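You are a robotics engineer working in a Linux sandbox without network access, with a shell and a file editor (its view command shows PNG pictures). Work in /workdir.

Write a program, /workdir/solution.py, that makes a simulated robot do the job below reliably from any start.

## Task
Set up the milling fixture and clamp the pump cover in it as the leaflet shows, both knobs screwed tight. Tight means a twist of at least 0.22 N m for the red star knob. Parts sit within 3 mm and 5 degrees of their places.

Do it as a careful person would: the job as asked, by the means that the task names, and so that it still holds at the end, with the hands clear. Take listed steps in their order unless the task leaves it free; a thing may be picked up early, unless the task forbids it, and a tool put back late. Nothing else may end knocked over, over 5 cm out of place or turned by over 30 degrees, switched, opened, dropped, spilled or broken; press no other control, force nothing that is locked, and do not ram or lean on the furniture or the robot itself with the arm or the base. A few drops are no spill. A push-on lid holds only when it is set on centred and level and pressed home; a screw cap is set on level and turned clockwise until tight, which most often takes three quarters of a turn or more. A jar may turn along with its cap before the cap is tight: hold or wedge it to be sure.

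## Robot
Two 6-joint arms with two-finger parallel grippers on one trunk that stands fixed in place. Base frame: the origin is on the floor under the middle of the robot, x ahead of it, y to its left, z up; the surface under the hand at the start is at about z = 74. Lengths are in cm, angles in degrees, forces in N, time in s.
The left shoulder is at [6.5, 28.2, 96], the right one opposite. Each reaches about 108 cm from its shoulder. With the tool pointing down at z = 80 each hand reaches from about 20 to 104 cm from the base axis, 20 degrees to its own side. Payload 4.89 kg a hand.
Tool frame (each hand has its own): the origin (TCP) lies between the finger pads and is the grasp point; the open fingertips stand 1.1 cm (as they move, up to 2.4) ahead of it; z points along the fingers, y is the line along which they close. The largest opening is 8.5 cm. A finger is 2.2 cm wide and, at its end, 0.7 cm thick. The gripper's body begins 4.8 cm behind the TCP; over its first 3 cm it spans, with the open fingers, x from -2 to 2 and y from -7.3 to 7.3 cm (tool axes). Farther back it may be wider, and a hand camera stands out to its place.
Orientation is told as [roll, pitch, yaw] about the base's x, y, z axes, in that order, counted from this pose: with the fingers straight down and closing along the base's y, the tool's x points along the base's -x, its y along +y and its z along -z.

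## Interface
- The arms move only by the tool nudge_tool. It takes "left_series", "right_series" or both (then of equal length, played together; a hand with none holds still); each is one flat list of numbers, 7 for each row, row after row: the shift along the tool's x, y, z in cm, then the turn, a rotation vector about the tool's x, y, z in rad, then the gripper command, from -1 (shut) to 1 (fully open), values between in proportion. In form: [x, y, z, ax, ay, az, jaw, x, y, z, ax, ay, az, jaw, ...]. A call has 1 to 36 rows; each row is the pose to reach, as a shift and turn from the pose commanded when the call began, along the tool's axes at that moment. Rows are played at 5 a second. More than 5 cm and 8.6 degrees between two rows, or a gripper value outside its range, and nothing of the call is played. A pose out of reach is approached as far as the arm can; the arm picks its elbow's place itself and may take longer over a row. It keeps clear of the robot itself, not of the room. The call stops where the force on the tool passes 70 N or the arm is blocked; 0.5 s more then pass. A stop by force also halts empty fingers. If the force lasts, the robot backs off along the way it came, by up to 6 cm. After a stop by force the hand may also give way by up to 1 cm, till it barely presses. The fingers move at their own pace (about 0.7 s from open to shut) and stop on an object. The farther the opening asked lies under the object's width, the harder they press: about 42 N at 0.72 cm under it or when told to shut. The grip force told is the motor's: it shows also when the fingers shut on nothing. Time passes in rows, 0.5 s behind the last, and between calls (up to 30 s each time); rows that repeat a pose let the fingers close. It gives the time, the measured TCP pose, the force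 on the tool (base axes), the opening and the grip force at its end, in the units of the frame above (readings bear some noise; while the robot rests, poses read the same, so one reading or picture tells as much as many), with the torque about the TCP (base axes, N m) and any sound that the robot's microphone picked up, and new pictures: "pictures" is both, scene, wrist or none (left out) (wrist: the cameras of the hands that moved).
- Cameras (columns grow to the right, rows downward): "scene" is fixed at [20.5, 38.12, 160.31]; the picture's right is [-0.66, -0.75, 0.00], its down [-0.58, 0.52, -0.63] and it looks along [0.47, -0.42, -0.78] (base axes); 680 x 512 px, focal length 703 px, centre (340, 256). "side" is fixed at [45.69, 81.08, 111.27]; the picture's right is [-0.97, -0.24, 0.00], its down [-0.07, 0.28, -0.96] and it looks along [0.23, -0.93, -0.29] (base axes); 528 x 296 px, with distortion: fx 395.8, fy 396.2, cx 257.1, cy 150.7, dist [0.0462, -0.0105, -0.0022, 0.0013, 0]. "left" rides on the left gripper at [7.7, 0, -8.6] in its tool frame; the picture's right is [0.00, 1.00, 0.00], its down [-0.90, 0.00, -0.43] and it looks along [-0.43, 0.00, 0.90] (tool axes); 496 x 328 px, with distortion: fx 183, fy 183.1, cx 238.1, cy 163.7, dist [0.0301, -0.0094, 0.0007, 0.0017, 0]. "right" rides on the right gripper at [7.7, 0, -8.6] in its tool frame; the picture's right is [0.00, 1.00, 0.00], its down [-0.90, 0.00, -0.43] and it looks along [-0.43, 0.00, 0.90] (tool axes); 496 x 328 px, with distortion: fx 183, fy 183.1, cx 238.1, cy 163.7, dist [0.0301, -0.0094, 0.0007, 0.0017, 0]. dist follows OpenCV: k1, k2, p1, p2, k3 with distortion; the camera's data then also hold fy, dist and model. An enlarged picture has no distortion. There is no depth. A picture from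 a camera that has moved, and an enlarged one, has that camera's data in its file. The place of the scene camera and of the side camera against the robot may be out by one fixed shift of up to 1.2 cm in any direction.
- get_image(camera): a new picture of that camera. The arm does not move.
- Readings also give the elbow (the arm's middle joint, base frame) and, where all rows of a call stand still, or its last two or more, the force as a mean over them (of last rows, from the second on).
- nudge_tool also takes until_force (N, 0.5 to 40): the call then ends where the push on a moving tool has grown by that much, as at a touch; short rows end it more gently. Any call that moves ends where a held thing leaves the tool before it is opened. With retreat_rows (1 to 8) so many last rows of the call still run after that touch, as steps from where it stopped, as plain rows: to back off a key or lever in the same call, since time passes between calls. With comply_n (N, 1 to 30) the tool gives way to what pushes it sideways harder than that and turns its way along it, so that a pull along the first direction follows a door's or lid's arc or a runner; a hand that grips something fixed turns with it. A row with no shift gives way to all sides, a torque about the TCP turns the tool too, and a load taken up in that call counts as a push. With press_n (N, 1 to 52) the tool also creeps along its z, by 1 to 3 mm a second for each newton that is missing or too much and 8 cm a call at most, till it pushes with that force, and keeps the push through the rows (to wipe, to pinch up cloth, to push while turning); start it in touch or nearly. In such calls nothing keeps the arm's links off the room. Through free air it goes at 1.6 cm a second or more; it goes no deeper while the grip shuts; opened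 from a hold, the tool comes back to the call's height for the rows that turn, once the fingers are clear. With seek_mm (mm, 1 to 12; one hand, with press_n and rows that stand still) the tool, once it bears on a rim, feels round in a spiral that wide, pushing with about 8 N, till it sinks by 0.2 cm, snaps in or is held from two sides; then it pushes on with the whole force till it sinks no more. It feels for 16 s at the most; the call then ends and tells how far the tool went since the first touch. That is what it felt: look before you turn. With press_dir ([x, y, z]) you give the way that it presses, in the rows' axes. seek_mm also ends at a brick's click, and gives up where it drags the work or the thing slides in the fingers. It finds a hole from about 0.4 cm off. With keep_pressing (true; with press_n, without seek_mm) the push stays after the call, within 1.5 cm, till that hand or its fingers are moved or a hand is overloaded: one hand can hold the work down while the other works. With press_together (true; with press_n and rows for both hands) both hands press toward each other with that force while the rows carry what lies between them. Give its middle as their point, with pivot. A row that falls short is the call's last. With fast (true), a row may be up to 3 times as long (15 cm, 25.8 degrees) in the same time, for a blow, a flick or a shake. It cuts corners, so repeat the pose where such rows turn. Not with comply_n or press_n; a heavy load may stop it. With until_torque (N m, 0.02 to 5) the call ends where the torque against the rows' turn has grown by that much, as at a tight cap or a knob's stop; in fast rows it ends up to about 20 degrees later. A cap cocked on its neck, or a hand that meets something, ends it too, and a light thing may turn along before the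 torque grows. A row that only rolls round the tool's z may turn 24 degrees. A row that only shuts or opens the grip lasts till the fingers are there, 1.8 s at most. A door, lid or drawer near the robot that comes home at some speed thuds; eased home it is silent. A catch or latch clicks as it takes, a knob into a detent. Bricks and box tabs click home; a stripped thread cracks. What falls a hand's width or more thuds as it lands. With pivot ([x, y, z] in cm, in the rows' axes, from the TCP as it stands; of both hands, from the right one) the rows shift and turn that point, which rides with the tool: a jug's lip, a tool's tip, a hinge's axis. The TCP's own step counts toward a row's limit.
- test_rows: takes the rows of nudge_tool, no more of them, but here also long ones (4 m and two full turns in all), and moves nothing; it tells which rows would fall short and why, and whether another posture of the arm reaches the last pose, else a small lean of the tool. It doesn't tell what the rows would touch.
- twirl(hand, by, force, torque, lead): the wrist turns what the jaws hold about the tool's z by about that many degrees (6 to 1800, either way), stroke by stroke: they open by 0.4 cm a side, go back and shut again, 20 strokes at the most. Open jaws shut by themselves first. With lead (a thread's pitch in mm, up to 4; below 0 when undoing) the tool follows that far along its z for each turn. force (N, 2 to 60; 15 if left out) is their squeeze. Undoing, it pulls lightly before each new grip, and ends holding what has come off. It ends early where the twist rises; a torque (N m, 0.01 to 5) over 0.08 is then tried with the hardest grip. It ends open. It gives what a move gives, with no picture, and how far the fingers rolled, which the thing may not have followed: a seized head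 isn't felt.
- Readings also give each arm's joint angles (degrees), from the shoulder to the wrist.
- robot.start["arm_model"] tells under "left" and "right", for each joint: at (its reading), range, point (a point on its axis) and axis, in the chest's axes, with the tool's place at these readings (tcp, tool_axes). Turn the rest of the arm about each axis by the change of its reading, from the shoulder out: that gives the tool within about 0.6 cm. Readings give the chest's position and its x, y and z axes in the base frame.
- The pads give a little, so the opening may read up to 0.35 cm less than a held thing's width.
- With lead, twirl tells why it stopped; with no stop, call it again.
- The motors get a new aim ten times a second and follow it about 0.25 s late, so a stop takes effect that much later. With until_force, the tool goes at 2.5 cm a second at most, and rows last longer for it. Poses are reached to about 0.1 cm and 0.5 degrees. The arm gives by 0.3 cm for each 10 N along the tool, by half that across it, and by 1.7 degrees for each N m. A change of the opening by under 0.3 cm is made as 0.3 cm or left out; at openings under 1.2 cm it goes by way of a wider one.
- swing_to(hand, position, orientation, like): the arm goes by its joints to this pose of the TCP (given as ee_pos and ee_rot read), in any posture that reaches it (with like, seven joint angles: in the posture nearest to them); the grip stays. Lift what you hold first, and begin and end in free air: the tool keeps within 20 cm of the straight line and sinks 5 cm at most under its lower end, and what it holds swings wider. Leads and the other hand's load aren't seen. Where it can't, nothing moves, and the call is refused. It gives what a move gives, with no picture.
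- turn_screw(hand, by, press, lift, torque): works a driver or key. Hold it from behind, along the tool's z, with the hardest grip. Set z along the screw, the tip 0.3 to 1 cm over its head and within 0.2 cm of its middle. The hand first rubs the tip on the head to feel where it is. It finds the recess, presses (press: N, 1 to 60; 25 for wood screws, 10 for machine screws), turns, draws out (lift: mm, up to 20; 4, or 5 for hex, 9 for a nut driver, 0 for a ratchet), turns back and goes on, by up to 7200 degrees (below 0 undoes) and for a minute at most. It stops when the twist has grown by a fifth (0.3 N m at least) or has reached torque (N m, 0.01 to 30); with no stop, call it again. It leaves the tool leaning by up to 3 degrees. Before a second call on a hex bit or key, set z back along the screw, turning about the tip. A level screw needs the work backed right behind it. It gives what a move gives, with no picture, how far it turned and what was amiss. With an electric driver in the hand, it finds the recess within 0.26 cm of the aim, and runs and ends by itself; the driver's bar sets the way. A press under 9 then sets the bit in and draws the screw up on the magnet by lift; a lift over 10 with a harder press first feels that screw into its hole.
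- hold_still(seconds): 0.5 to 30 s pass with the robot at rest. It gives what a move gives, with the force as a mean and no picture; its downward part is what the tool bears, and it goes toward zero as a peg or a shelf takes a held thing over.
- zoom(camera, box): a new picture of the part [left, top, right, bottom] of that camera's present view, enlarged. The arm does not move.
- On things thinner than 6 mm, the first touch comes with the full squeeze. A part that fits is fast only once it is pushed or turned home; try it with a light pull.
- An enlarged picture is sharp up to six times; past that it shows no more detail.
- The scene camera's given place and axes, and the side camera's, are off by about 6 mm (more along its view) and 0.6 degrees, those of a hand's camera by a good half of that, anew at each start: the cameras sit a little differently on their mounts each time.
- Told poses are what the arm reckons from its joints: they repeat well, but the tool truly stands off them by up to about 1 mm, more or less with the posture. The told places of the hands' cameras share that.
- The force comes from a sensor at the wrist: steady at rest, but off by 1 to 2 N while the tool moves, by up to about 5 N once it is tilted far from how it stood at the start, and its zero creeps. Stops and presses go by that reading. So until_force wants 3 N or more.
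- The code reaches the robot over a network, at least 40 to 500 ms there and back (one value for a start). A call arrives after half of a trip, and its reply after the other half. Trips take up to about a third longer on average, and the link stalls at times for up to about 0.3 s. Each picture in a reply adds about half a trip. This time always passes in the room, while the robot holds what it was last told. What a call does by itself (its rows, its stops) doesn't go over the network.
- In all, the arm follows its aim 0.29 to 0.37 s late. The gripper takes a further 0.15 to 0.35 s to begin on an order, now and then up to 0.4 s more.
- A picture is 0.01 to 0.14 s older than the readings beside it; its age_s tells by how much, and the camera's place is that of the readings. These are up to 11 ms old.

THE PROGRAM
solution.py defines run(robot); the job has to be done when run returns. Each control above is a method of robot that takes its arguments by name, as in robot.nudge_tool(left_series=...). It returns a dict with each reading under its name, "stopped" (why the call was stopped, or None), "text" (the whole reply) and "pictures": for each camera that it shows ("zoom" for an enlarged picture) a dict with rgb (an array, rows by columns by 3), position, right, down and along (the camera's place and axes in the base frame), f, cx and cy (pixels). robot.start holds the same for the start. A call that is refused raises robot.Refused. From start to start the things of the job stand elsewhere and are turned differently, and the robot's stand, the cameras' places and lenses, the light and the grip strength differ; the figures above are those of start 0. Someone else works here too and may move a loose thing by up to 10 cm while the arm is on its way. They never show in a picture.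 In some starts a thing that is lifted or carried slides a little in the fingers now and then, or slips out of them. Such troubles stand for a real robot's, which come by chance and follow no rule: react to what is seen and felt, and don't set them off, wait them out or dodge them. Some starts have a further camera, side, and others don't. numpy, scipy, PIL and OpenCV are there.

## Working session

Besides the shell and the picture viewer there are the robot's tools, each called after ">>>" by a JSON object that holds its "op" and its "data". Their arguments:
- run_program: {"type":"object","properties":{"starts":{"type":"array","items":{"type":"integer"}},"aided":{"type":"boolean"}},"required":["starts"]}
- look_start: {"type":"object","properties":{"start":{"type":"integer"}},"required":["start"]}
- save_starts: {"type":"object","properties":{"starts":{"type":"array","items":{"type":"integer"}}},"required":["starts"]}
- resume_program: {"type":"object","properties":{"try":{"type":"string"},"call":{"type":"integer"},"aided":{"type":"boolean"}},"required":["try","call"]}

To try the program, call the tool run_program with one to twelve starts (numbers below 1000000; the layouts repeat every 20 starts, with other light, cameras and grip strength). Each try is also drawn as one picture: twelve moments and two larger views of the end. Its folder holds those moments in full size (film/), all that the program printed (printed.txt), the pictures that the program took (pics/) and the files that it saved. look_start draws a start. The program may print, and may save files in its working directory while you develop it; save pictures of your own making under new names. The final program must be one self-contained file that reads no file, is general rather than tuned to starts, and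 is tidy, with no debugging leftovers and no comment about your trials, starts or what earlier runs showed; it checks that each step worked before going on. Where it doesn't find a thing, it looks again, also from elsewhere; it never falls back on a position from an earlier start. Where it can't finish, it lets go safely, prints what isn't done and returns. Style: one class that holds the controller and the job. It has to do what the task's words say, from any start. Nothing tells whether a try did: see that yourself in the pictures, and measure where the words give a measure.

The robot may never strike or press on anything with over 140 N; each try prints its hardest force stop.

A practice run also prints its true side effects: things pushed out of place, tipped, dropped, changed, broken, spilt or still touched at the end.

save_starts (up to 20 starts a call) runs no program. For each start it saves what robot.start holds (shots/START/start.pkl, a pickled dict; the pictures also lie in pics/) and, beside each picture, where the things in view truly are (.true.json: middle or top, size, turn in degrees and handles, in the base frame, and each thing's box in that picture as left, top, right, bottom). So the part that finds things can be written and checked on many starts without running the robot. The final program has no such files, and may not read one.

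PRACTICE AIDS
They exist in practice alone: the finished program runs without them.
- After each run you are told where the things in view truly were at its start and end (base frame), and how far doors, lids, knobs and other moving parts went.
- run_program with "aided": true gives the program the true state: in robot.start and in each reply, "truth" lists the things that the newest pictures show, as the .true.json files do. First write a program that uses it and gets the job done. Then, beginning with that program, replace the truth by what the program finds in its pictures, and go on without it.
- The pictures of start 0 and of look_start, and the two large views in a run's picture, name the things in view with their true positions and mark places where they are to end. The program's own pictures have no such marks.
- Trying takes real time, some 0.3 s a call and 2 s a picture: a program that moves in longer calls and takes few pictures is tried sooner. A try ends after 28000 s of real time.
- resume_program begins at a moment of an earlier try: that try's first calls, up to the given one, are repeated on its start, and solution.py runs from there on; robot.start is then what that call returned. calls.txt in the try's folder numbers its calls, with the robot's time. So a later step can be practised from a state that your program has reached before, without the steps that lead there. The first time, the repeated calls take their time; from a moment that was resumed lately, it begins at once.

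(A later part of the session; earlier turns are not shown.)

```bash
    def view_of(self, picture):
        hand, rgb, told = self.hand, picture["rgb"], self.told_camera(picture)
        self.hue[hand] = table_hue(rgb, self.hue[hand])
        view = SimpleNamespace(image=np.sqrt(rgb.astype(np.float32) / 255 + 0.02), f=picture["f"],
                               centre=np.array([picture["cx"], picture["cy"]]), camera=told @ self.mount_error[hand],
                               tool=told @ inverse(self.mount[hand]), colours=colour_maps(rgb, self.hue[hand]))
        boxes = [*finger_boxes(float(self.reading("gripper_width"))), HAND_BOXES[0]]
        gripper = [apply(view.tool, block(*box).reshape(-1, 3)) for box in boxes]
        view.fingers = grown(paint(view, gripper), view.f / (100 if hand in self.plates else 25))
        blocks = [apply(pose, corners) for kind, pose in self.fixed_things() if kind.period == 360
                  for corners in kind.solids[:4]]
        view.blockers = [ConvexHull(corners).equations for corners in gripper[:6] + blocks]
        view.open = {colour: ~view.fingers for colour in view.colours}
        view.backdrop = np.zeros_like(view.fingers)
        if self.plates:
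            self.rule_out_fixture(view)
        return view

    def rule_out_fixture(self, view):
        """Mark where the fixture and its fitted parts show colours that are no sign of a loose part."""
        margin = 0.3 * scale_at(view, self.plate[:3, 3])
        view.backdrop = grown(silhouette(view, FIXTURE, self.plate), margin)
        view.open["grey"] &= ~view.backdrop
        view.open["black"] &= ~view.backdrop | grown(silhouette(view, PLATE, self.plate), -margin)
        view.open["red"] &= ~grown(paint(view, [apply(self.plate, STRIPE)]), margin)
        for kind, pose in self.fixed_things()[1:]:
            covered = grown(silhouette(view, kind, pose), margin)
            view.backdrop |= covered
            for colour in {kind.colour, "grey", "black", *["yellow"] * (kind in (KNOB, COVER)), *["blue"] * (kind is COVER)}:
                view.open[colour] &= ~covered

    @staticmethod
    def rule_out(view, seen):
        covered = grown(silhouette(view, seen.kind, seen.pose), 0.3 * scale_at(view, seen.middle))
        view.backdrop |= covered
        for colour in ("grey",) if seen.kind is STAND else view.open:
            view.open[colour] &= ~covered

    def levels_at(self, view, pixel):
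        """The heights of the surfaces that a thing seen at this pixel may rest on."""
        stands = [(seen.kind, seen.pose) for seen in self.loose if seen.kind is STAND]
        heights = height_map(np.full(MAP_SIZE, self.table, np.float32), self.fixed_things() + stands)
        below = [float(heights[cells(on_level(view, pixel, z))]) for z in self.table + np.arange(1, 10, 0.5)]
        return sorted({level for z, level in zip(self.table + np.arange(1, 10, 0.5), below) if 0 < z - level < 1.6})

    def identify(self, view, patch, colour):
        """What a patch of this colour is: a sighting, or None."""
        pixel = np.argwhere(patch).mean(0)[::-1]
        area = patch.sum() / scale_at(view, on_level(view, pixel, self.table + 2)) ** 2
        kinds = [kind for kind in KINDS if kind.colour == colour and kind.area[0] < area < kind.area[1]]
        found = []
        for kind in kinds:
            for level in [self.table] if kind is STAND else self.levels_at(view, pixel):
                seen = recognise(view, kind, pixel, level, 1.2 + 0.25 * math.sqrt(area))
                if 0.35 < seen.quality < 0.7:
                    seen = self.leaning(view, seen)
                if outline(view, kind, seen.pose).share > 0.6:
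                    found.append(seen)
            if found and best_of(found).quality > 0.8:
                break
        return best_of(found) if found else None

    @staticmethod
    def leaning(view, seen):
        """The same thing with its tilt and height set free, if that suits clearly better."""
        pose = refine(view, seen.kind, refine(view, seen.kind, seen.pose, LOOSE, 0.5), LOOSE, 0.2)
        free = sighting(view, seen.kind, pose)
        return free if free.quality > seen.quality + 0.06 else seen

    def scan(self, view):
        """Bring the list of loose things up to date with what the view shows."""
        known, doubtful = [], []
        for seen in self.loose:
            if outline(view, seen.kind, seen.pose).share < 0.85:
                known.append(seen)
                continue
            again = sighting(view, seen.kind, refine(view, seen.kind, seen.pose, FLAT))
            if again.quality > 0.68 and seen.kind is not LUMP:
                known.append(again)
            elif view.colours["green"][silhouette(view, seen.kind, seen.pose)].mean() < 0.8:
                doubtful.append(seen)
        for seen in known:
            if seen.kind is not LUMP:
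                self.rule_out(view, seen)
        self.loose = known
        new = self.new_things(view)
        stale = [seen for seen in known if seen.kind is LUMP] + doubtful
        self.loose = [seen for seen in self.loose if seen.kind is not LUMP]
        for seen in sorted(stale + new, key=lambda seen: -seen.quality):
            if all(np.linalg.norm(seen.middle - other.middle) > 2.2 for other in self.loose):
                self.loose.append(seen)

    def new_things(self, view):
        """Add the things that explain the view's coloured patches to the list; returns the patches left, as lumps."""
        scale = scale_at(view, on_level(view, np.array(view.fingers.shape[::-1]) / 2, self.table))
        border = grown(view.fingers, 2)
        border[[0, -1]] = border[:, [0, -1]] = True
        smooth = np.linalg.norm(edge_field(view.image), axis=2) < 0.5
        lumps = []
        for colour, cut in (("grey", True), ("red", True), ("blue", True), ("yellow", True), ("black", True),
                            ("grey", smooth)):
            mask = (view.colours[colour] > 0.5) & cut
            while True:
                solid = grown(grown(mask & view.open[colour], -0.15 * scale), 0.15 * scale)
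                patch = next(iter(patches(solid, 0.7 * scale ** 2)), None)
                if patch is None:
                    break
                around = grown(patch, 0.6 * scale) & ~grown(patch, 0.2 * scale)
                on_table = ((view.colours["green"] > 0.5) | view.backdrop)[around].mean() > 0.3
                seen = self.identify(view, patch, colour) if on_table and not border[patch].any() else None
                if seen and seen.quality > 0.58:
                    self.loose.append(seen)
                    self.rule_out(view, seen)
                    if silhouette(view, seen.kind, seen.pose)[patch].mean() > 0.1:
                        continue
                elif seen and seen.kind.radius < 5 and not view.backdrop[around].any():
                    pose = shift(*seen.middle[:2], self.table)
                    lumps.append(SimpleNamespace(kind=LUMP, pose=pose, quality=0, middle=apply(pose, LUMP.centre)))
                mask &= ~patch
        return lumps

    def note_table(self, view):
        """Mark the cells in which the view shows bare table."""
        grid = np.stack(np.meshgrid(*map(np.arange, MAP_SIZE), indexing="ij"), -1)[::5, ::5] * MAP_CELL + MAP_CORNER
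        pixels = project(view, np.dstack([grid, np.full(grid.shape[:2], self.table)])).astype(np.float32)
        bare = cv2.remap(view.colours["green"] * ~view.fingers, pixels, None, cv2.INTER_LINEAR) > 0.7
        self.green |= np.kron(bare, np.ones((5, 5), bool))

    def map_ground(self):
        """Take all that covers a wide stretch of table behind the fixture for a slope like the leaflet's."""
        covered = grown(grown(~self.green[::5, ::5], -5), 5)
        covered[:int(self.plate[0, 3] + 10 - MAP_CORNER[0])] = False
        rise = np.zeros(covered.shape, np.float32)
        for row in range(1, len(rise)):
            rise[row] = covered[row] * np.minimum(maximum_filter1d(rise[row - 1], 3) + 1.5, 28)
        self.ground = self.table + np.kron(rise, np.ones((5, 5), np.float32))

    # ------------------------------------------------------------ getting to know the room

    def find_fixture(self):
        """Find the plate from high up, then each camera's error and each arm's reckoning of the plate."""
        height, plate, overviews = self.table + 34, None, []
        for self.hand in HANDS:
            self.rise(max(height - self.tool()[2, 3], 0), settle=0)
        for x in (58, 46, 70):
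            for self.hand, side in HANDS.items():
                self.move(tool_pose((x, 26 * side, height), (0, 0, 0)))
            for self.hand in HANDS:
                overviews.append(self.look())
                plate = stripe_in(overviews[-1], self.table + PLATE_HEIGHT) if plate is None else plate
            if plate is not None:
                break
        else:
            raise RuntimeError("the fixture is not in sight")
        for self.hand, side in HANDS.items():
            self.move(tool_pose((min(plate[0, 3] - 12, 50), 46 * side, self.table + 30), (0, 0, 0)), settle=0)
        for self.hand in HANDS:
            plate = self.calibrate(plate)
            self.table = plate[2, 3] - PLATE_HEIGHT
            self.ground[:] = self.table
            self.park()
        for view in overviews:
            self.note_table(view)

    def calibrate(self, plate):
        """Look at the plate from several sides, for the camera's error and the plate's pose."""
        views = []
        for x, y, z, yaw, pitch in ((0, -3, 14, 90, 0), (-8, 0, 12, 180, 0), (7, 0, 12, 180, 0), (0, 0, 14, 90, 22),
                                    (8, 0, 12, 0, 0), (-7, 0, 12, 0, 0), (0, -6, 13, 90, -20)):
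            self.move(plate @ tool_pose((x, y, z), (0, pitch, yaw)))
            view = self.look(apply(plate, (x / 2, 0, 0)), 20)
            seen = plate_in(view, plate, 3)
            if support(view, PLATE, seen.pose) > 0.8:
                views.append((view, seen.pose))
        if len(views) < 4:
            raise RuntimeError(f"the {self.hand} camera does not show the plate clearly")
        self.mount_error[self.hand], self.plates[self.hand], misfit = fit_camera(views, plate)
        if misfit > 0.8:
            raise RuntimeError(f"the {self.hand} camera's views of the plate do not agree")
        return self.plate

    def survey(self, yaw=0, height=30):
        """Look over the whole table, each hand on its side."""
        for hand in sorted(HANDS, key=lambda hand: hand != self.hand):
            self.use(hand)
            self.opening[hand] = 8.5
            for x, y in ((-14, 42), (12, 38), (14, 13), (-14, 13)):
                spot = np.array([self.plate[0, 3] + x, y * HANDS[hand], self.table])
                self.travel(tool_pose(spot + (0, 0, height), (0, 0, yaw * HANDS[hand])))
                view = self.look(spot, 1.3 * height)
                self.note_table(view)
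                self.scan(view)
        self.map_ground()

    def look_over(self, point):
        """Hover over a point, with the hand of its side, and scan its surroundings."""
        self.use("left" if point[1] > 0 else "right")
        self.opening[self.hand] = 8.5
        spot = np.array([point[0], point[1], self.table])
        above = tool_pose(spot + (0, 0, 19), (0, 0, 0))
        while not self.reaches(above) and np.linalg.norm(above[:2, 3] - spot[:2]) < 15:
            above = shift(*turn("z", bearing(self.hand, spot))[:3, 0] * -4) @ above
        self.travel(above)
        self.scan(self.look(spot, 27))

    # ------------------------------------------------------------ finding a part

    def sightings(self, kind):
        return [seen for seen in self.loose if seen.kind is kind]

    def search(self, kind, wanted, near):
        """Look about, ever more widely, till so many parts of this kind are known."""
        def lumps():
            for lump in sorted(self.sightings(LUMP), key=lambda lump: np.linalg.norm(lump.middle - near))[:4]:
                yield functools.partial(self.look_over, lump.middle)

        for look in itertools.chain([lambda: self.look_over(near)], lumps(), [self.survey], lumps(),
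                                    [lambda: self.survey(70, 24), lambda: self.survey(-70, 24)]):
            if len(self.sightings(kind)) >= wanted:
                return
            look()

    def inspect(self, seen):
        """A close look at a loose thing from where the hand is; returns its new sighting, or None."""
        self.loose = [other for other in self.loose if other is not seen]
        view = self.look(seen.middle, 2 * seen.kind.radius + 4)
        for other in self.loose:
            self.rule_out(view, other)
        pixel = project(view, seen.middle)
        found = [sighting(view, seen.kind, refine(view, seen.kind, seen.pose, FLAT))]
        found += [recognise(view, seen.kind, pixel, level, 1.5) for level in self.levels_at(view, pixel)]
        best = self.leaning(view, best_of(found))
        if best.quality < 0.55:
            return None
        self.loose.append(best)
        return best

    def locate(self, todo):
        """Find the part to take next for this step, and leave the hand over it."""
        kind, seat = todo.kind, (self.plate @ todo.seat)[:3, 3]
        wanted = sum(later.kind is kind for later in LEAFLET[len(self.fitted):])

        def order(seen):
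            on_fixture = (np.abs(apply(inverse(self.plate), seen.middle)[:2]) < (17, 9)).all()
            return np.linalg.norm(seen.middle - seat) - 100 * on_fixture - 60 * min(seen.quality, 0.7)

        self.search(kind, wanted, self.last_seen)
        if not self.sightings(kind):
            raise RuntimeError(f"no {kind.name} is in sight")
        self.last_seen = min(self.sightings(kind), key=order).middle
        self.look_over(self.last_seen)
        near = [seen for seen in self.sightings(kind) if np.linalg.norm(seen.middle - self.last_seen) < 6]
        seen = self.inspect(min(near, key=order)) if near else None
        if seen is None:
            raise RuntimeError(f"the {kind.name} is no longer where it was")
        return seen

    # ------------------------------------------------------------ taking a part

    def grips(self, seen, room):
        """The grips that are clear of the room, best first, with the tilt to set the part down at, if any."""
        kind, tilt, found = seen.kind, tilt_of(seen.pose), []
        choices = [(hold, cost, None) for hold, cost in straight_holds(kind, seen.pose)] if tilt < 35 else []
        for hold, cost in turning_holds(kind, seen.pose) if tilt > 10 else ():
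            for rank, goal in enumerate((0, 90, 180)):
                if goal < tilt + 46 and laid_down(kind, hold, goal) is not None:
                    choices.append((hold, cost + 2 + rank + 2 * (0 < goal > tilt - 45), goal))
                    break
        for hold, cost, goal in choices:
            tool = seen.pose @ inverse(hold)
            gap = clearance(room, arm_points(self.hand, tool, kind.width + 1))
            if gap and wrist_turn(self.hand, tool) < 155 and lean_of(tool) < STEEPEST + 1:
                cost += 0.3 / gap * (1 + lean_of(tool) / 30) + wrist_turn(self.hand, tool) / 300 + lean_of(tool) / 100
                found.append((cost, SimpleNamespace(hold=hold, tool=tool, goal=goal)))
        return [grip for _, grip in sorted(found, key=lambda pair: pair[0])]

    def choose_grip(self, seen):
        room, tried = self.room(without=seen), []
        for grip in self.grips(seen, room):
            if len(tried) < 12 and all(np.abs(grip.tool - tool)[:3, :3].max() > 0.2 for tool in tried):
                tried.append(grip.tool)
                if self.reaches(shift(0, 0, 8) @ grip.tool, grip.tool):
                    return grip
        return None

    def take(self, seen):
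        """Grip a loose part; returns the grip."""
        kind, grip = seen.kind, self.choose_grip(seen)
        if grip is None:
            self.use(next(hand for hand in HANDS if hand != self.hand))
            grip = self.choose_grip(seen)
        if grip is None:
            raise RuntimeError(f"the hands cannot get at the {kind.name}")
        self.opening[self.hand] = kind.width + 1
        lowest = apply(grip.tool, gripper_points(kind.width))[:, 2].min()
        self.travel(shift(0, 0, apply(seen.pose, kind.corners)[:, 2].max() + 1.5 - lowest) @ grip.tool)
        view = self.look(seen.middle, 2 * kind.radius + 2)
        now = self.leaning(view, sighting(view, kind, refine(view, kind, seen.pose, FLAT, 0.5)))
        if now.quality < 0.55 or np.linalg.norm(now.middle - seen.middle) > 0.8:
            raise RuntimeError(f"the {kind.name} is not as it was seen before")
        tool = now.pose @ inverse(grip.hold)
        tool[2, 3] = max(tool[2, 3], grip.tool[2, 3])
        if np.abs(tool - grip.tool)[:3, :3].max() > 0.3:
            raise RuntimeError(f"the {kind.name} lies otherwise than it seemed")
        over = shift(0, 0, self.aim[self.hand][2, 3] - 0.5 - tool[2, 3]) @ tool
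        way = line_of(self.hand, self.aim[self.hand], over, 0.4) + line_of(self.hand, over, tool, 0.45)
        if self.play(way, settle=1, until_force=7) and self.tool()[2, 3] > tool[2, 3] + 0.25:
            raise RuntimeError(f"the fingers met something on their way to the {kind.name}")
        self.fingers(0)
        if abs(self.reading("gripper_width") - kind.width + 0.05) > 0.4:
            raise RuntimeError(f"the fingers did not get hold of the {kind.name}")
        self.held = kind
        self.loose = [other for other in self.loose if other is not seen]
        grip.hold = inverse(self.tool()) @ now.pose
        return grip

    def feel_hold(self, hold):
        """Where the part sits in the fingers now, by a picture; it may have slid."""
        kind = self.held
        view = self.look(apply(self.tool() @ hold, kind.centre), 2 * kind.radius + 2.2)
        found = []
        for sunk in (0, 0.3, 0.6, 0.9, 1.2):
            pose = refine(view, kind, shift(0, 0, -sunk) @ view.tool @ hold, (0.15, 0.06, 0.3, 0.3, 2, 1), 0.25,
                          view.tool[:3, :3])
            found.append((support(view, kind, pose) - 0.02 * sunk, pose))
        fit, pose = max(found, key=lambda pair: pair[0])
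        if fit < 0.5:
            raise RuntimeError(f"the {kind.name} sits badly in the fingers")
        return inverse(view.tool) @ pose

    # ------------------------------------------------------------ setting a part down on the table

    def free_spot(self, laid, room):
        """The nearest pose like this one, on bare table, that the arm can get to with room to spare."""
        here, opening = self.tool()[:3, 3], self.held.width + 1
        inland = grown(grown(self.green[::5, ::5], 4), -12)
        crowded = widened(room[GAPS[-1]], self.held.radius + 1.5)
        spots = [np.array([x, y, self.table]) for x in range(30, 96, 3) for y in range(-48, 49, 3)]
        spots = [spot for spot in spots if inland[tuple(np.array(cells(spot)) // 5)]
                 and crowded[cells(spot)] < self.table + 0.1 and spot[1] * HANDS[self.hand] > -10]
        tests = 0
        for spot in sorted(spots, key=lambda spot: np.linalg.norm(spot - here)):
            for yaw in (0, 45, -45, 90, -90, 135, -135):
                tool = shift(*spot) @ turn("z", bearing(self.hand, spot) + yaw) @ laid
                if tests < 20 and clearance(room, arm_points(self.hand, tool, opening)) == GAPS[-1]:
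                    tests += 1
                    if self.reaches(shift(0, 0, 8) @ tool, tool):
                        return tool
        raise RuntimeError(f"there is no free place for the {self.held.name}")

    def set_down(self, hold, tilt):
        """Put the held part on the table with this tilt, to take it anew."""
        kind = self.held
        laid = laid_down(kind, hold, tilt)
        if laid is None:
            raise RuntimeError(f"the {kind.name} cannot be set down from this grip")
        tool = self.free_spot(laid, self.room())
        self.travel(shift(0, 0, 2) @ tool, hold)
        hold = self.feel_hold(hold)
        again = laid_down(kind, hold, tilt)
        tool = tool if again is None else tool @ inverse(laid) @ again
        self.move(shift(0, 0, 0.8) @ tool, 0.5, settle=1)
        self.move(shift(0, 0, -0.1) @ tool, 0.1, settle=0, until_force=3.5)
        self.note_loose(kind, self.tool() @ hold)
        self.let_go()

    def note_loose(self, kind, pose):
        self.last_seen = apply(pose, kind.centre)
        self.loose.append(SimpleNamespace(kind=kind, pose=pose, quality=0.7, middle=self.last_seen))

    def let_go(self):
        kind, self.held = self.held, None
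        self.fingers(kind.width + 1)
        self.rise(kind.height + 1.5)

    # ------------------------------------------------------------ fitting a part

    def tool_at(self, todo, hold, yaw):
        """The tool's pose that has the held part on its seat; a round part is turned to suit the tool's yaw."""
        tool = self.plate @ todo.seat @ inverse(hold)
        if todo.kind.period < 360:
            tool = self.plate @ todo.seat @ turn("z", yaw - yaw_of(tool @ DOWN)) @ inverse(hold)
        return tool

    def height_over_seat(self, todo, hold):
        return (self.tool() @ hold)[2, 3] - (self.plate @ todo.seat)[2, 3]

    def bring(self, todo, hold):
        """Carry the part to just over its place and line it up; returns its hold and the tool's pose when seated."""
        along, now = yaw_of(self.plate), tool_angles(self.hand, self.tool())[2]
        middle = bearing(self.hand, (self.plate @ todo.seat)[:3, 3])
        yaws = [middle + wrap(along + flip - middle) for flip in (0, 180)]
        yaw = max(yaws) if todo.kind is KNOB else min(yaws, key=lambda yaw: abs(yaw - now))
        above = shift(0, 0, todo.lead_in + 0.8)
        self.travel(shift(0, 0, 1.2) @ above @ self.tool_at(todo, hold, yaw), hold)
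        hold = self.feel_hold(hold)
        tool = self.tool_at(todo, hold, yaw)
        self.move(above @ tool, 0.6)
        return hold, tool

    def insert(self, todo, hold):
        """Lower the part onto its seat, feeling for the way in if it catches."""
        for _ in range(3):
            hold, tool = self.bring(todo, hold)
            self.move(shift(0, 0, -0.12) @ tool, 0.2, settle=0, until_force=6)
            for help_in in ({}, {"press_n": 13}, {"press_n": 13, "seek_mm": 3}):
                if help_in:
                    self.play([self.aim[self.hand]], settle=6, **help_in)
                if self.height_over_seat(todo, hold) > 0.25:
                    hold = self.feel_hold(hold)
                if self.height_over_seat(todo, hold) <= 0.25:
                    return
            self.rise(2)
        raise RuntimeError(f"the {todo.name} does not go in")

    def seated(self, todo):
        """Whether a picture from where the hand is shows the part on its seat."""
        kind, seat = todo.kind, self.plate @ todo.seat
        view = self.look(apply(seat, kind.centre), 2 * kind.radius + 3)
        pose = max((refine(view, kind, seat @ turn("z", spin), (0.15, 0.15, 0.15, 1, 1, 5), 0.25)
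                    for spin in (range(0, 72, 12) if kind is KNOB else (0,))), key=lambda p: support(view, kind, p))
        off = inverse(seat) @ pose
        return (support(view, kind, pose) > 0.5 and np.abs(off[:3, 3]).max() < 0.3 and tilt_of(off) < 4
                and (kind.period < 360 or abs(yaw_of(off)) < 4))

    def screw_on(self, todo, hold):
        """Set the knob on its stud and turn it, stroke by stroke, till it is tight."""
        hold, tool = self.bring(todo, hold)
        self.move(shift(0, 0, 0.5) @ tool, 0.15, settle=0, until_force=4)
        start, axis = self.aim[self.hand], (self.aim[self.hand] @ hold)[:3, 3]
        self.play([twisted(start, np.radians([0, 0, 0, 0, 0, -angle]), axis) for angle in range(8, 217, 8)],
                  settle=0, press_n=6)
        before = self.reading("wrist_force")[2]
        self.rise(0.5, 0.1, settle=0, until_force=12)
        if self.reading("wrist_force")[2] > before - 10:
            raise RuntimeError(f"the thread of the {todo.name} did not take")
        self.held = None
        height = tool[2, 3] + 0.65
        for _ in range(14):
            self.fingers(KNOB.width + 1.2)
            middle, yaw = bearing(self.hand, axis), tool_angles(self.hand, self.tool())[2]
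            yaw += 36 * math.floor((middle + 165 - yaw) / 36)
            self.roll_to(yaw, (*(self.plate @ todo.seat)[:2, 3], height))
            self.fingers(KNOB.width - 0.35)
            if self.roll(288, until_torque=0.12):
                break
            height -= self.PITCH * 0.8
        else:
            raise RuntimeError(f"the {todo.name} does not come down")
        self.tighten(todo)

    def roll_to(self, yaw, position):
        now = tool_angles(self.hand, self.aim[self.hand])[2]
        self.roll(now - yaw, 0)
        self.move(tool_pose(position, (0, 0, yaw)), settle=0)

    def roll(self, by, lead=PITCH, stride=23.5, **stops):
        """Turn the tool about its z, clockwise from above, following the thread."""
        angles = np.linspace(0, by, max(math.ceil(abs(by) / stride), 1) + 1)[1:]
        return self.play([self.aim[self.hand] @ turn("z", angle) @ shift(0, 0, lead * angle / 360) for angle in angles],
                         settle=0, **stops)

    def tighten(self, todo):
        for _ in range(4):
            self.fingers(KNOB.width + 1.2)
            middle, yaw = bearing(self.hand, self.tool()[:3, 3]), tool_angles(self.hand, self.tool())[2]
            self.roll(-36 * max(math.ceil((middle - yaw) / 36), 0), 0)
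            idle = self.reading("ft_torque")[2]
            self.fingers(0)
            for _ in range(25):
                self.roll(5)
                if self.reading("ft_torque")[2] - idle > self.TIGHT:
                    self.held = KNOB
                    return
        raise RuntimeError(f"the {todo.name} does not get tight")

    # ------------------------------------------------------------ the job

    def attempt(self, todo):
        """One try at a step; tells whether the part is fitted, or has only been stood up."""
        grip = self.take(self.locate(todo))
        if grip.goal is not None:
            self.set_down(grip.hold, grip.goal)
            return False
        (self.screw_on if todo.kind is KNOB else self.insert)(todo, grip.hold)
        self.let_go()
        self.last_seen = (self.plate @ todo.seat)[:3, 3]
        if not self.seated(todo):
            raise RuntimeError(f"the {todo.name} is not on its seat")
        return True

    def recover(self):
        """After a try that went wrong: empty the hand and draw it back."""
        if self.held:
            self.last_seen = self.tool()[:3, 3]
            if self.reading("gripper_width") > self.held.width - 0.6:
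                raise NotImplementedError
            self.held = None
        self.fingers(min(float(self.reading("gripper_width")) + 1.5, 8.5))
        self.rise(max(self.table + 16 - self.tool()[2, 3], 0))

    def run(self):
        self.find_fixture()
        self.last_seen = self.plate[:3, 3]
        self.survey()
        for todo in LEAFLET:
            for _ in range(self.TRIES):
                try:
                    if self.attempt(todo):
                        break
                except RuntimeError as trouble:
                    print(f"Trying again: {trouble}.")
                    self.recover()
            else:
                print("Not done:", ", ".join(later.name for later in LEAFLET[len(self.fitted):]))
                break
            self.fitted.append(todo)
        self.park()


def run(robot):
    FixtureJob(robot).run()
EOF
cat > /tmp/s1.py <<'EOF'
exec(open('/workdir/dev/t0.py').read())
exec(compile(open('/workdir/src/f_job.py').read(),'f_job','exec'))
CAL=pickle.load(open('/tmp/cal.pkl','rb'))
ims=[]
for run in sorted(glob.glob('/workdir/runs/009*')):
    run=run.split('/')[-1]; L=load(run); n=int(run.split('start')[1])
    J=FixtureJob(SimpleNamespace(start=pickle.load(open(f'/workdir/shots/{n}/start.pkl','rb'))))
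    truth={}
    for l in L:
        for t in l['truth'] or []: truth[t['name'],tuple(t['centre'])]=t
    ov=[]
    for l in L[:2]:
        J.hand=l['cam']; J.state=l['last']; v=J.view_of(l['pic']); ov.append(v); p=stripe_in(v,77.4); print(run,None if p is None else (p[:3,3].round(2),round(yaw_of(p),1)),CAL[run,l['cam']][1][:3,3])
    for h in HANDS: J.mount_error[h],J.plates[h]=CAL[run,h]
    for v in ov: J.note_table(v)
    t0=time.time()
    for l in L:
        if l['tag']!='survey': continue
        J.hand=l['cam']; J.state=l['last']; v=J.view_of(l['pic']); J.note_table(v); J.scan(v)
    J.map_ground(); print('  time',round(time.time()-t0,1))
    used=set()
    for t in truth.values():
        k=KIND.get(t['name'][:4])
        if not k: continue
        c=[s for s in J.loose if s.kind is k and np.linalg.norm(s.middle-t['centre'])<1]
        if not c: print('  MISSING',t['name'],t['centre'])
        elif abs(tilt_of(c[0].pose)-t['tilt'])>10 or c[0].quality<.68 or (k.period==360 and abs(wrap(yaw_of(c[0].pose)-t['yaw']))>5): print('  weak',t['name'],t['tilt'],round(tilt_of(c[0].pose)),t['yaw'],round(yaw_of(c[0].pose)),round(c[0].quality,2))
        used|={id(s) for s in c[:1]}
    for s in J.loose:
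        if id(s) not in used: print('  EXTRA',s.kind.name,s.middle.round(1),round(s.quality,2))
    H=J.room()[.15]; im=cv2.applyColorMap(np.clip((H-74)*14,0,255).astype(np.uint8),cv2.COLORMAP_TURBO)[...,::-1].copy(); im[J.green&(H<74.1)]=(40,90,50); ims.append(im[::-1,::-1])
sheet(ims,'/tmp/s.png',3,None,.55)
EOF
time python3 /tmp/s1.py
```

```text
009_start10 (array([62.13, -0.08, 77.4 ]), -90.0) [62.543  0.02  77.4  ]
009_start10 (array([62.08, -0.01, 77.4 ]), -89.7) [62.481 -0.087 77.4  ]
  time 10.5
  MISSING thick washer [53.0, -46.3, 74.4]
  EXTRA heel post [80.8 -6.4 74.3] 0.6
  EXTRA unknown thing [ 52.8 -45.8  76. ] 0
  EXTRA unknown thing [ 81.4 -40.5  76. ] 0
009_start12 (array([62.41, -4.58, 77.4 ]), -90.1) [62.481 -4.985 77.4  ]
009_start12 (array([62.37, -5.64, 77.4 ]), -89.7) [62.383 -4.934 77.4  ]
  time 20.4
  EXTRA unknown thing [ 63.4 -28.6  76. ] 0
009_start16 (array([ 52.1 , -10.06,  77.4 ]), -89.9) [ 52.551 -10.056  77.4  ]
009_start16 (array([ 52.3, -10.2,  77.4]), -90.2) [ 52.406 -10.085  77.4  ]
  time 12.9
  MISSING rest pad [36.3, 10.3, 75.5]
  weak heel post 0 0 144.0 0 0.67
  EXTRA heel post [36.4 10.3 76.7] 0.61
009_start3 (array([57.77,  0.43, 77.4 ]), -89.7) [57.552  0.036 77.4  ]
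009_start3 (array([57.15,  0.41, 77.4 ]), -89.8) [57.496 -0.092 77.4  ]
  time 14.4
  MISSING rest pad [41.8, 8.3, 75.5]
  EXTRA heel post [41.9  8.4 76.3] 0.6
  EXTRA unknown thing [ 50.4 -38.8  76. ] 0
009_start7 (array([62.49, -9.36, 77.4 ]), -89.4) [62.514 -9.856 77.4  ]
009_start7 (array([ 62.37, -10.8 ,  77.4 ]), -89.8) [62.593 -9.963 77.4  ]
  time 12.4
  weak heel post 0 0 176.0 0 0.62
  EXTRA unknown thing [57.4 21.5 76. ] 0
  EXTRA unknown thing [57.5 24.2 76. ] 0
  EXTRA unknown thing [62.2 25.6 76. ] 0
009_start9 (array([52.12, -4.59, 77.4 ]), -90.3) [52.497 -4.955 77.4  ]
009_start9 (array([52.76, -4.95, 77.4 ]), -90.0) [52.488 -4.995 77.4  ]
  time 14.6
  weak heel post 0 0 170.0 0 0.6
real	1m33.616s
user	1m33.529s
sys	0m0.768s
```

View /tmp/s.png

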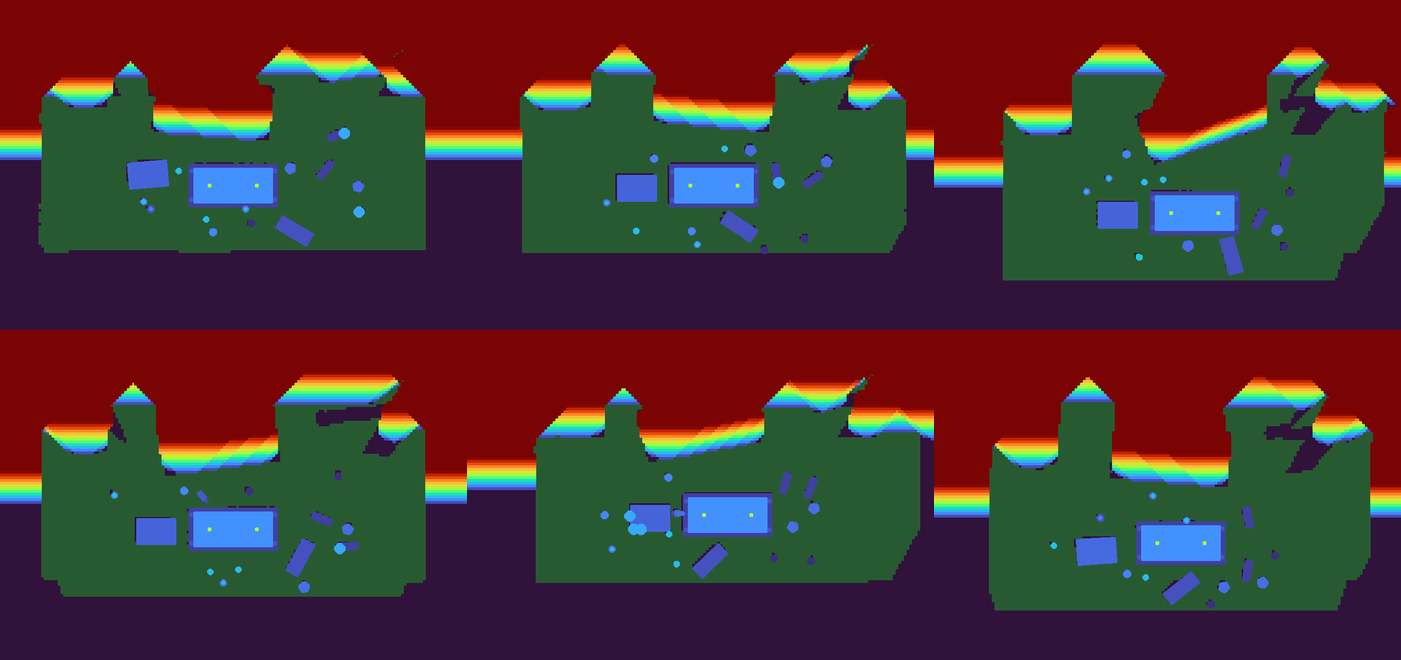

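```bash
cd /workdir; ls; wc -l src/*; cat src/a_head.py src/b_shapes.py
```

```text
dev
pics
runs
shots
solution.py
src
start0
   65 src/a_head.py
  134 src/b_shapes.py
  104 src/c_fit.py
  196 src/d_find.py
  154 src/e_room.py
  678 src/f_job.py
 1331 total
"""Set up the milling fixture and clamp the pump cover in it, as the leaflet shows.

Lengths are in cm, angles in degrees, forces in N. Poses are 4 x 4 matrices. A part's frame has its
origin in the middle of its foot and z up; the plate's frame has its origin in the middle of its top,
x along the row of holes and y away from the red stripe.
"""
import functools
import itertools
import math
from types import SimpleNamespace

import cv2
import numpy as np
from scipy.ndimage import gaussian_filter1d, maximum_filter1d
from scipy.optimize import least_squares
from scipy.spatial import ConvexHull
from scipy.spatial.transform import Rotation


# ---------------------------------------------------------------- poses

def frame(rotation, position):
    pose = np.eye(4)
    pose[:3, :3], pose[:3, 3] = rotation, position
    return pose


def shift(x, y, z):
    return frame(np.eye(3), (x, y, z))


def turn(axis, degrees):
    return frame(Rotation.from_euler(axis, degrees, degrees=True).as_matrix(), 0)


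def apply(pose, points):
    return np.asarray(points, float) @ pose[:3, :3].T + pose[:3, 3]


def inverse(pose):
    return frame(pose[:3, :3].T, -pose[:3, :3].T @ pose[:3, 3])


def twisted(pose, twist, pivot=(0, 0, 0)):
    """The pose shifted by twist[:3] and turned about the pivot by the rotation vector twist[3:] (rad)."""
    rotation = Rotation.from_rotvec(twist[3:]).as_matrix()
    return frame(rotation, twist[:3] + pivot - rotation @ pivot) @ pose


def unit(vectors):
    return vectors / (np.linalg.norm(vectors, axis=-1, keepdims=True) + 1e-12)


def wrap(angle, period=360):
    return (angle + period / 2) % period - period / 2


def tilt_of(pose):
    return math.degrees(math.acos(np.clip(pose[2, 2], -1, 1)))


def yaw_of(pose):
    return math.degrees(math.atan2(pose[1, 0], pose[0, 0]))


# ---------------------------------------------------------------- shapes of the things

def circle(radius, z, x=0.0, y=0.0, lobes=0.0, count=40):
    angle = np.arange(count) * 2 * np.pi / count
    radius = radius - lobes * np.cos(5 * angle)
    return np.c_[x + radius * np.cos(angle), y + radius * np.sin(angle), np.full(count, z)]


def oblong(x0, x1, y0, y1, z):
    return np.array([[x0, y0, z], [x1, y0, z], [x1, y1, z], [x0, y1, z]], float)


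def turned(*profile):
    return np.array([circle(radius, z) for z, radius in profile])


def block(x0, x1, y0, y1, z0, z1):
    return np.array([oblong(x0, x1, y0, y1, z0), oblong(x0, x1, y0, y1, z1)])


def solid_edges(rings):
    """Rows of (start, end, normal of one face, normal of the other, is it a crease) of stacked rings."""
    after = np.roll(rings, -1, axis=1)
    walls = unit(np.cross(after[1:] - rings[:-1], rings[1:] - after[:-1]))
    cap = np.tile([0.0, 0.0, 1.0], (1, rings.shape[1], 1))
    groups = ((rings, after, np.concatenate([-cap, walls]), np.concatenate([walls, cap])),
              (rings[:-1], rings[1:], np.roll(walls, 1, axis=1), walls))
    edges = np.concatenate([np.concatenate(group, -1).reshape(-1, 12) for group in groups])
    crease = ((edges[:, 6:9] * edges[:, 9:]).sum(1) < 0.5) | (edges[:, 11] > 0.999)
    return np.c_[edges, crease]


def mark_edges(ring):
    """The same rows for a line drawn on the top face or, at z = 0, on the bottom face."""
    normal = np.tile([0, 0, -1 if ring[0, 2] == 0 else 1], (len(ring), 1))
    return np.c_[ring, np.roll(ring, -1, axis=0), normal, normal, np.ones(len(ring))]


def shape(name, colour, solids, marks=(), rests=(), period=360, spacing=0.25, **more):
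    """A thing made of convex solids, with its edges cut into short pieces.

    rests: the turns that bring it into the other poses in which it can lie on a table.
    period: the turn about its z after which it looks the same; 0 for a round thing.
    area: the least and the most that it shows of its colour from above (cm2).
    width, grip, inset: how wide it is between the fingers, where (x, z) they take it, and how far
    their tips go past that place.
    """
    groups = [solid_edges(rings) for rings in solids] + [mark_edges(ring) for ring in marks]
    edges = np.concatenate(groups)
    owner = np.concatenate([np.full(len(group), k if k < len(solids) else -1) for k, group in enumerate(groups)])
    run = edges[:, 3:6] - edges[:, :3]
    length = np.linalg.norm(run, axis=1)
    pieces = np.ceil(length / spacing).astype(int)
    index = np.repeat(np.arange(len(edges)), pieces)
    along = np.concatenate([(np.arange(n) + 0.5) / n for n in pieces])
    corners = [rings.reshape(-1, 3) for rings in solids]
    every = np.concatenate(corners)
    centre = np.array([0, 0, (every[:, 2].min() + every[:, 2].max()) / 2])
    return SimpleNamespace(
        name=name, colour=colour, period=period, rests=[np.eye(4), *rests], solids=corners, corners=every,
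        centre=centre, radius=np.linalg.norm(every - centre, axis=1).max(), height=every[:, 2].max(),
        planes=[np.unique(ConvexHull(c).equations.round(4), axis=0) for c in corners],
        points=edges[index, :3] + run[index] * along[:, None], runs=(run / pieces[:, None])[index],
        faces=edges[index, 6:12].reshape(-1, 2, 3), crease=edges[index, 12] > 0, owner=owner[index], **more)


def tilts(axis, *angles):
    return [turn(axis, angle) for angle in angles]


def slot(z):
    ring = circle(0.475, z)
    ring[:, 0] += -0.42 + 0.19 * np.sign(ring[:, 0])
    return ring


SPIGOT = turned((0, 0.4), (0.1, 0.5), (1.4, 0.5))
COLLAR = turned((1.4, 1.0), (2.52, 1.0), (2.6, 0.92))
PAD = shape("rest pad", "black", [SPIGOT, turned((1.4, 1.2), (2.92, 1.2), (3.0, 1.12))],
            rests=tilts("y", 62, 90, 180), period=0, area=(2.3, 18), width=2.4, grip=(0, 2.2), inset=0.62)
POST = shape("heel post", "grey", [SPIGOT, turned((1.4, 0.9), (4.5, 0.9), (4.58, 0.82))],
             rests=tilts("y", 90, 180), period=0, area=(0.7, 18), width=1.8, grip=(0, 3.0), inset=1.2)
LARGE_PIN = shape("large pin", "yellow", [SPIGOT, COLLAR, turned((2.6, 0.6), (4.1, 0.6), (4.6, 0.38))],
                  rests=tilts("y", 69, 90, 105), period=0, area=(1, 15), width=2.0, grip=(0, 2.0), inset=0.45)
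SMALL_PIN = shape("small pin", "blue", [SPIGOT, COLLAR, turned((2.6, 0.4), (4.1, 0.4), (4.6, 0.18))],
                  rests=tilts("y", 69, 90, 111), period=0, area=(1, 15), width=2.0, grip=(0, 2.0), inset=0.45)
WASHER = shape("washer", "yellow", [turned((0, 1.09), (0.06, 1.15), (0.72, 1.15), (0.78, 1.09))],
               [circle(0.52, 0), circle(0.52, 0.78)], rests=tilts("y", 90), period=0,
               area=(1, 15), width=2.3, grip=(0, 0.4), inset=0.27)
STAR = np.array([circle(1.69 * k, z, lobes=0.195 * k, count=60) for z, k in ((1.2, 1), (2.18, 1), (2.36, 0.9))])
KNOB = shape("star knob", "red", [turned((0, 0.85), (1.2, 0.95)), STAR],
             [circle(0.43, 0), circle(0.43, 2.36), circle(0.55, 2.36)], rests=tilts("y", 58, 90, 180), period=72,
             area=(2.5, 30), width=3.45, grip=(0, 1.75), inset=0.95)
BEVELLED = np.array([oblong(x, 3.73, -1.18, 1.18, z) for x, z in ((-3.73, 0), (-3.73, 0.5), (-2.2, 1.2))])
STRAP = shape("strap", "black", [BEVELLED], [slot(0), slot(1.2)], rests=tilts("x", 90, -90, 180),
              area=(6, 50), width=2.4, grip=(-0.4, 0.6), inset=0.42)
COVER_HOLES = [(0.61, -2.0, -0.8), (0.415, 2.2, 0.9), (0.75, 0.1, 0),
               *[(0.235, x, y) for x in (-5.75, 5.75) for y in (-1.78, 1.78)]]
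COVER = shape("pump cover", "grey", [block(-6.5, 6.5, -2.5, 2.5, 0, 1.6)],
              [circle(r, z, x, y, count=20) for r, x, y in COVER_HOLES for z in (0, 1.6)],
              rests=tilts("x", 90, -90, 180), spacing=0.4, area=(20, 110), width=5.0, grip=(0, 0.8), inset=0.6)
STAND = shape("pin stand", "grey", [block(-7, 7, -4.6, 4.6, 0, 2.1)], period=180, spacing=0.5, area=(70, 250))
LUMP = shape("unknown thing", "grey", [turned((0, 1.8), (4.0, 1.8))], period=0)
KINDS = (STAND, COVER, STRAP, KNOB, PAD, POST, WASHER, LARGE_PIN, SMALL_PIN)

PLATE_HEIGHT, STUD_HEIGHT, STUD = 3.4, 6.05, 8.6
BUSHES = [(-11.8, 0), (-5.4, 0), (-2.0, -0.8), (2.2, 0.9), (5.4, 0), (11.8, 0)]
STRIPE = oblong(-13.6, 13.6, -5.85, -5.3, 1e-3)
BUSH_ROW = shape("bushes", "black", [turned((0, 0.75), (1e-3, 0.75)) + (x, y, 0) for x, y in BUSHES])
PLATE = shape("plate", "grey", [block(-14.2, 14.2, -6.2, 6.2, 0, 1e-3)],
              [STRIPE, *[circle(0.75, 1e-3, x, y) for x, y in BUSHES]], spacing=0.6)
FIXTURE = shape("fixture", "black",
                [block(-16, 16, -7.6, 7.6, -PLATE_HEIGHT, -2.2), block(-14.2, 14.2, -6.2, 6.2, -2.2, 0),
                 *[block(x - 0.4, x + 0.4, -0.4, 0.4, 0, STUD_HEIGHT) for x in (-STUD, STUD)],
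                 *[block(x - 0.5, x + 0.5, y - 0.5, y + 0.5, -2.2, -1.7) for x in (-15.1, 15.1) for y in (-5.2, 5.2)]])


def step(kind, x, y, z, lead_in, yaw=0):
    """A part's seat on the plate, and how far above it the part meets its hole, pins or stud."""
    return SimpleNamespace(kind=kind, seat=shift(x, y, z) @ turn("z", yaw), lead_in=lead_in,
                           name=f"{kind.name} ({'middle' if x == 0 else 'left' if x < 0 else 'right'})")


LEAFLET = (
    step(PAD, *BUSHES[1], -1.4, 1.4), step(PAD, *BUSHES[4], -1.4, 1.4),
    step(LARGE_PIN, *BUSHES[2], -1.4, 1.4), step(SMALL_PIN, *BUSHES[3], -1.4, 1.4),
    step(COVER, 0, 0, 1.6, 1.6),
    step(POST, *BUSHES[0], -1.4, 1.4), step(POST, *BUSHES[5], -1.4, 1.4),
    step(STRAP, -STUD - 0.4, 0, 3.2, 2.85, 180), step(STRAP, STUD + 0.4, 0, 3.2, 2.85),
    step(WASHER, -STUD, 0, 4.4, 1.65), step(WASHER, STUD, 0, 4.4, 1.65),
    step(KNOB, -STUD, 0, 5.2, 0.85), step(KNOB, STUD, 0, 5.2, 0.85),
)
```

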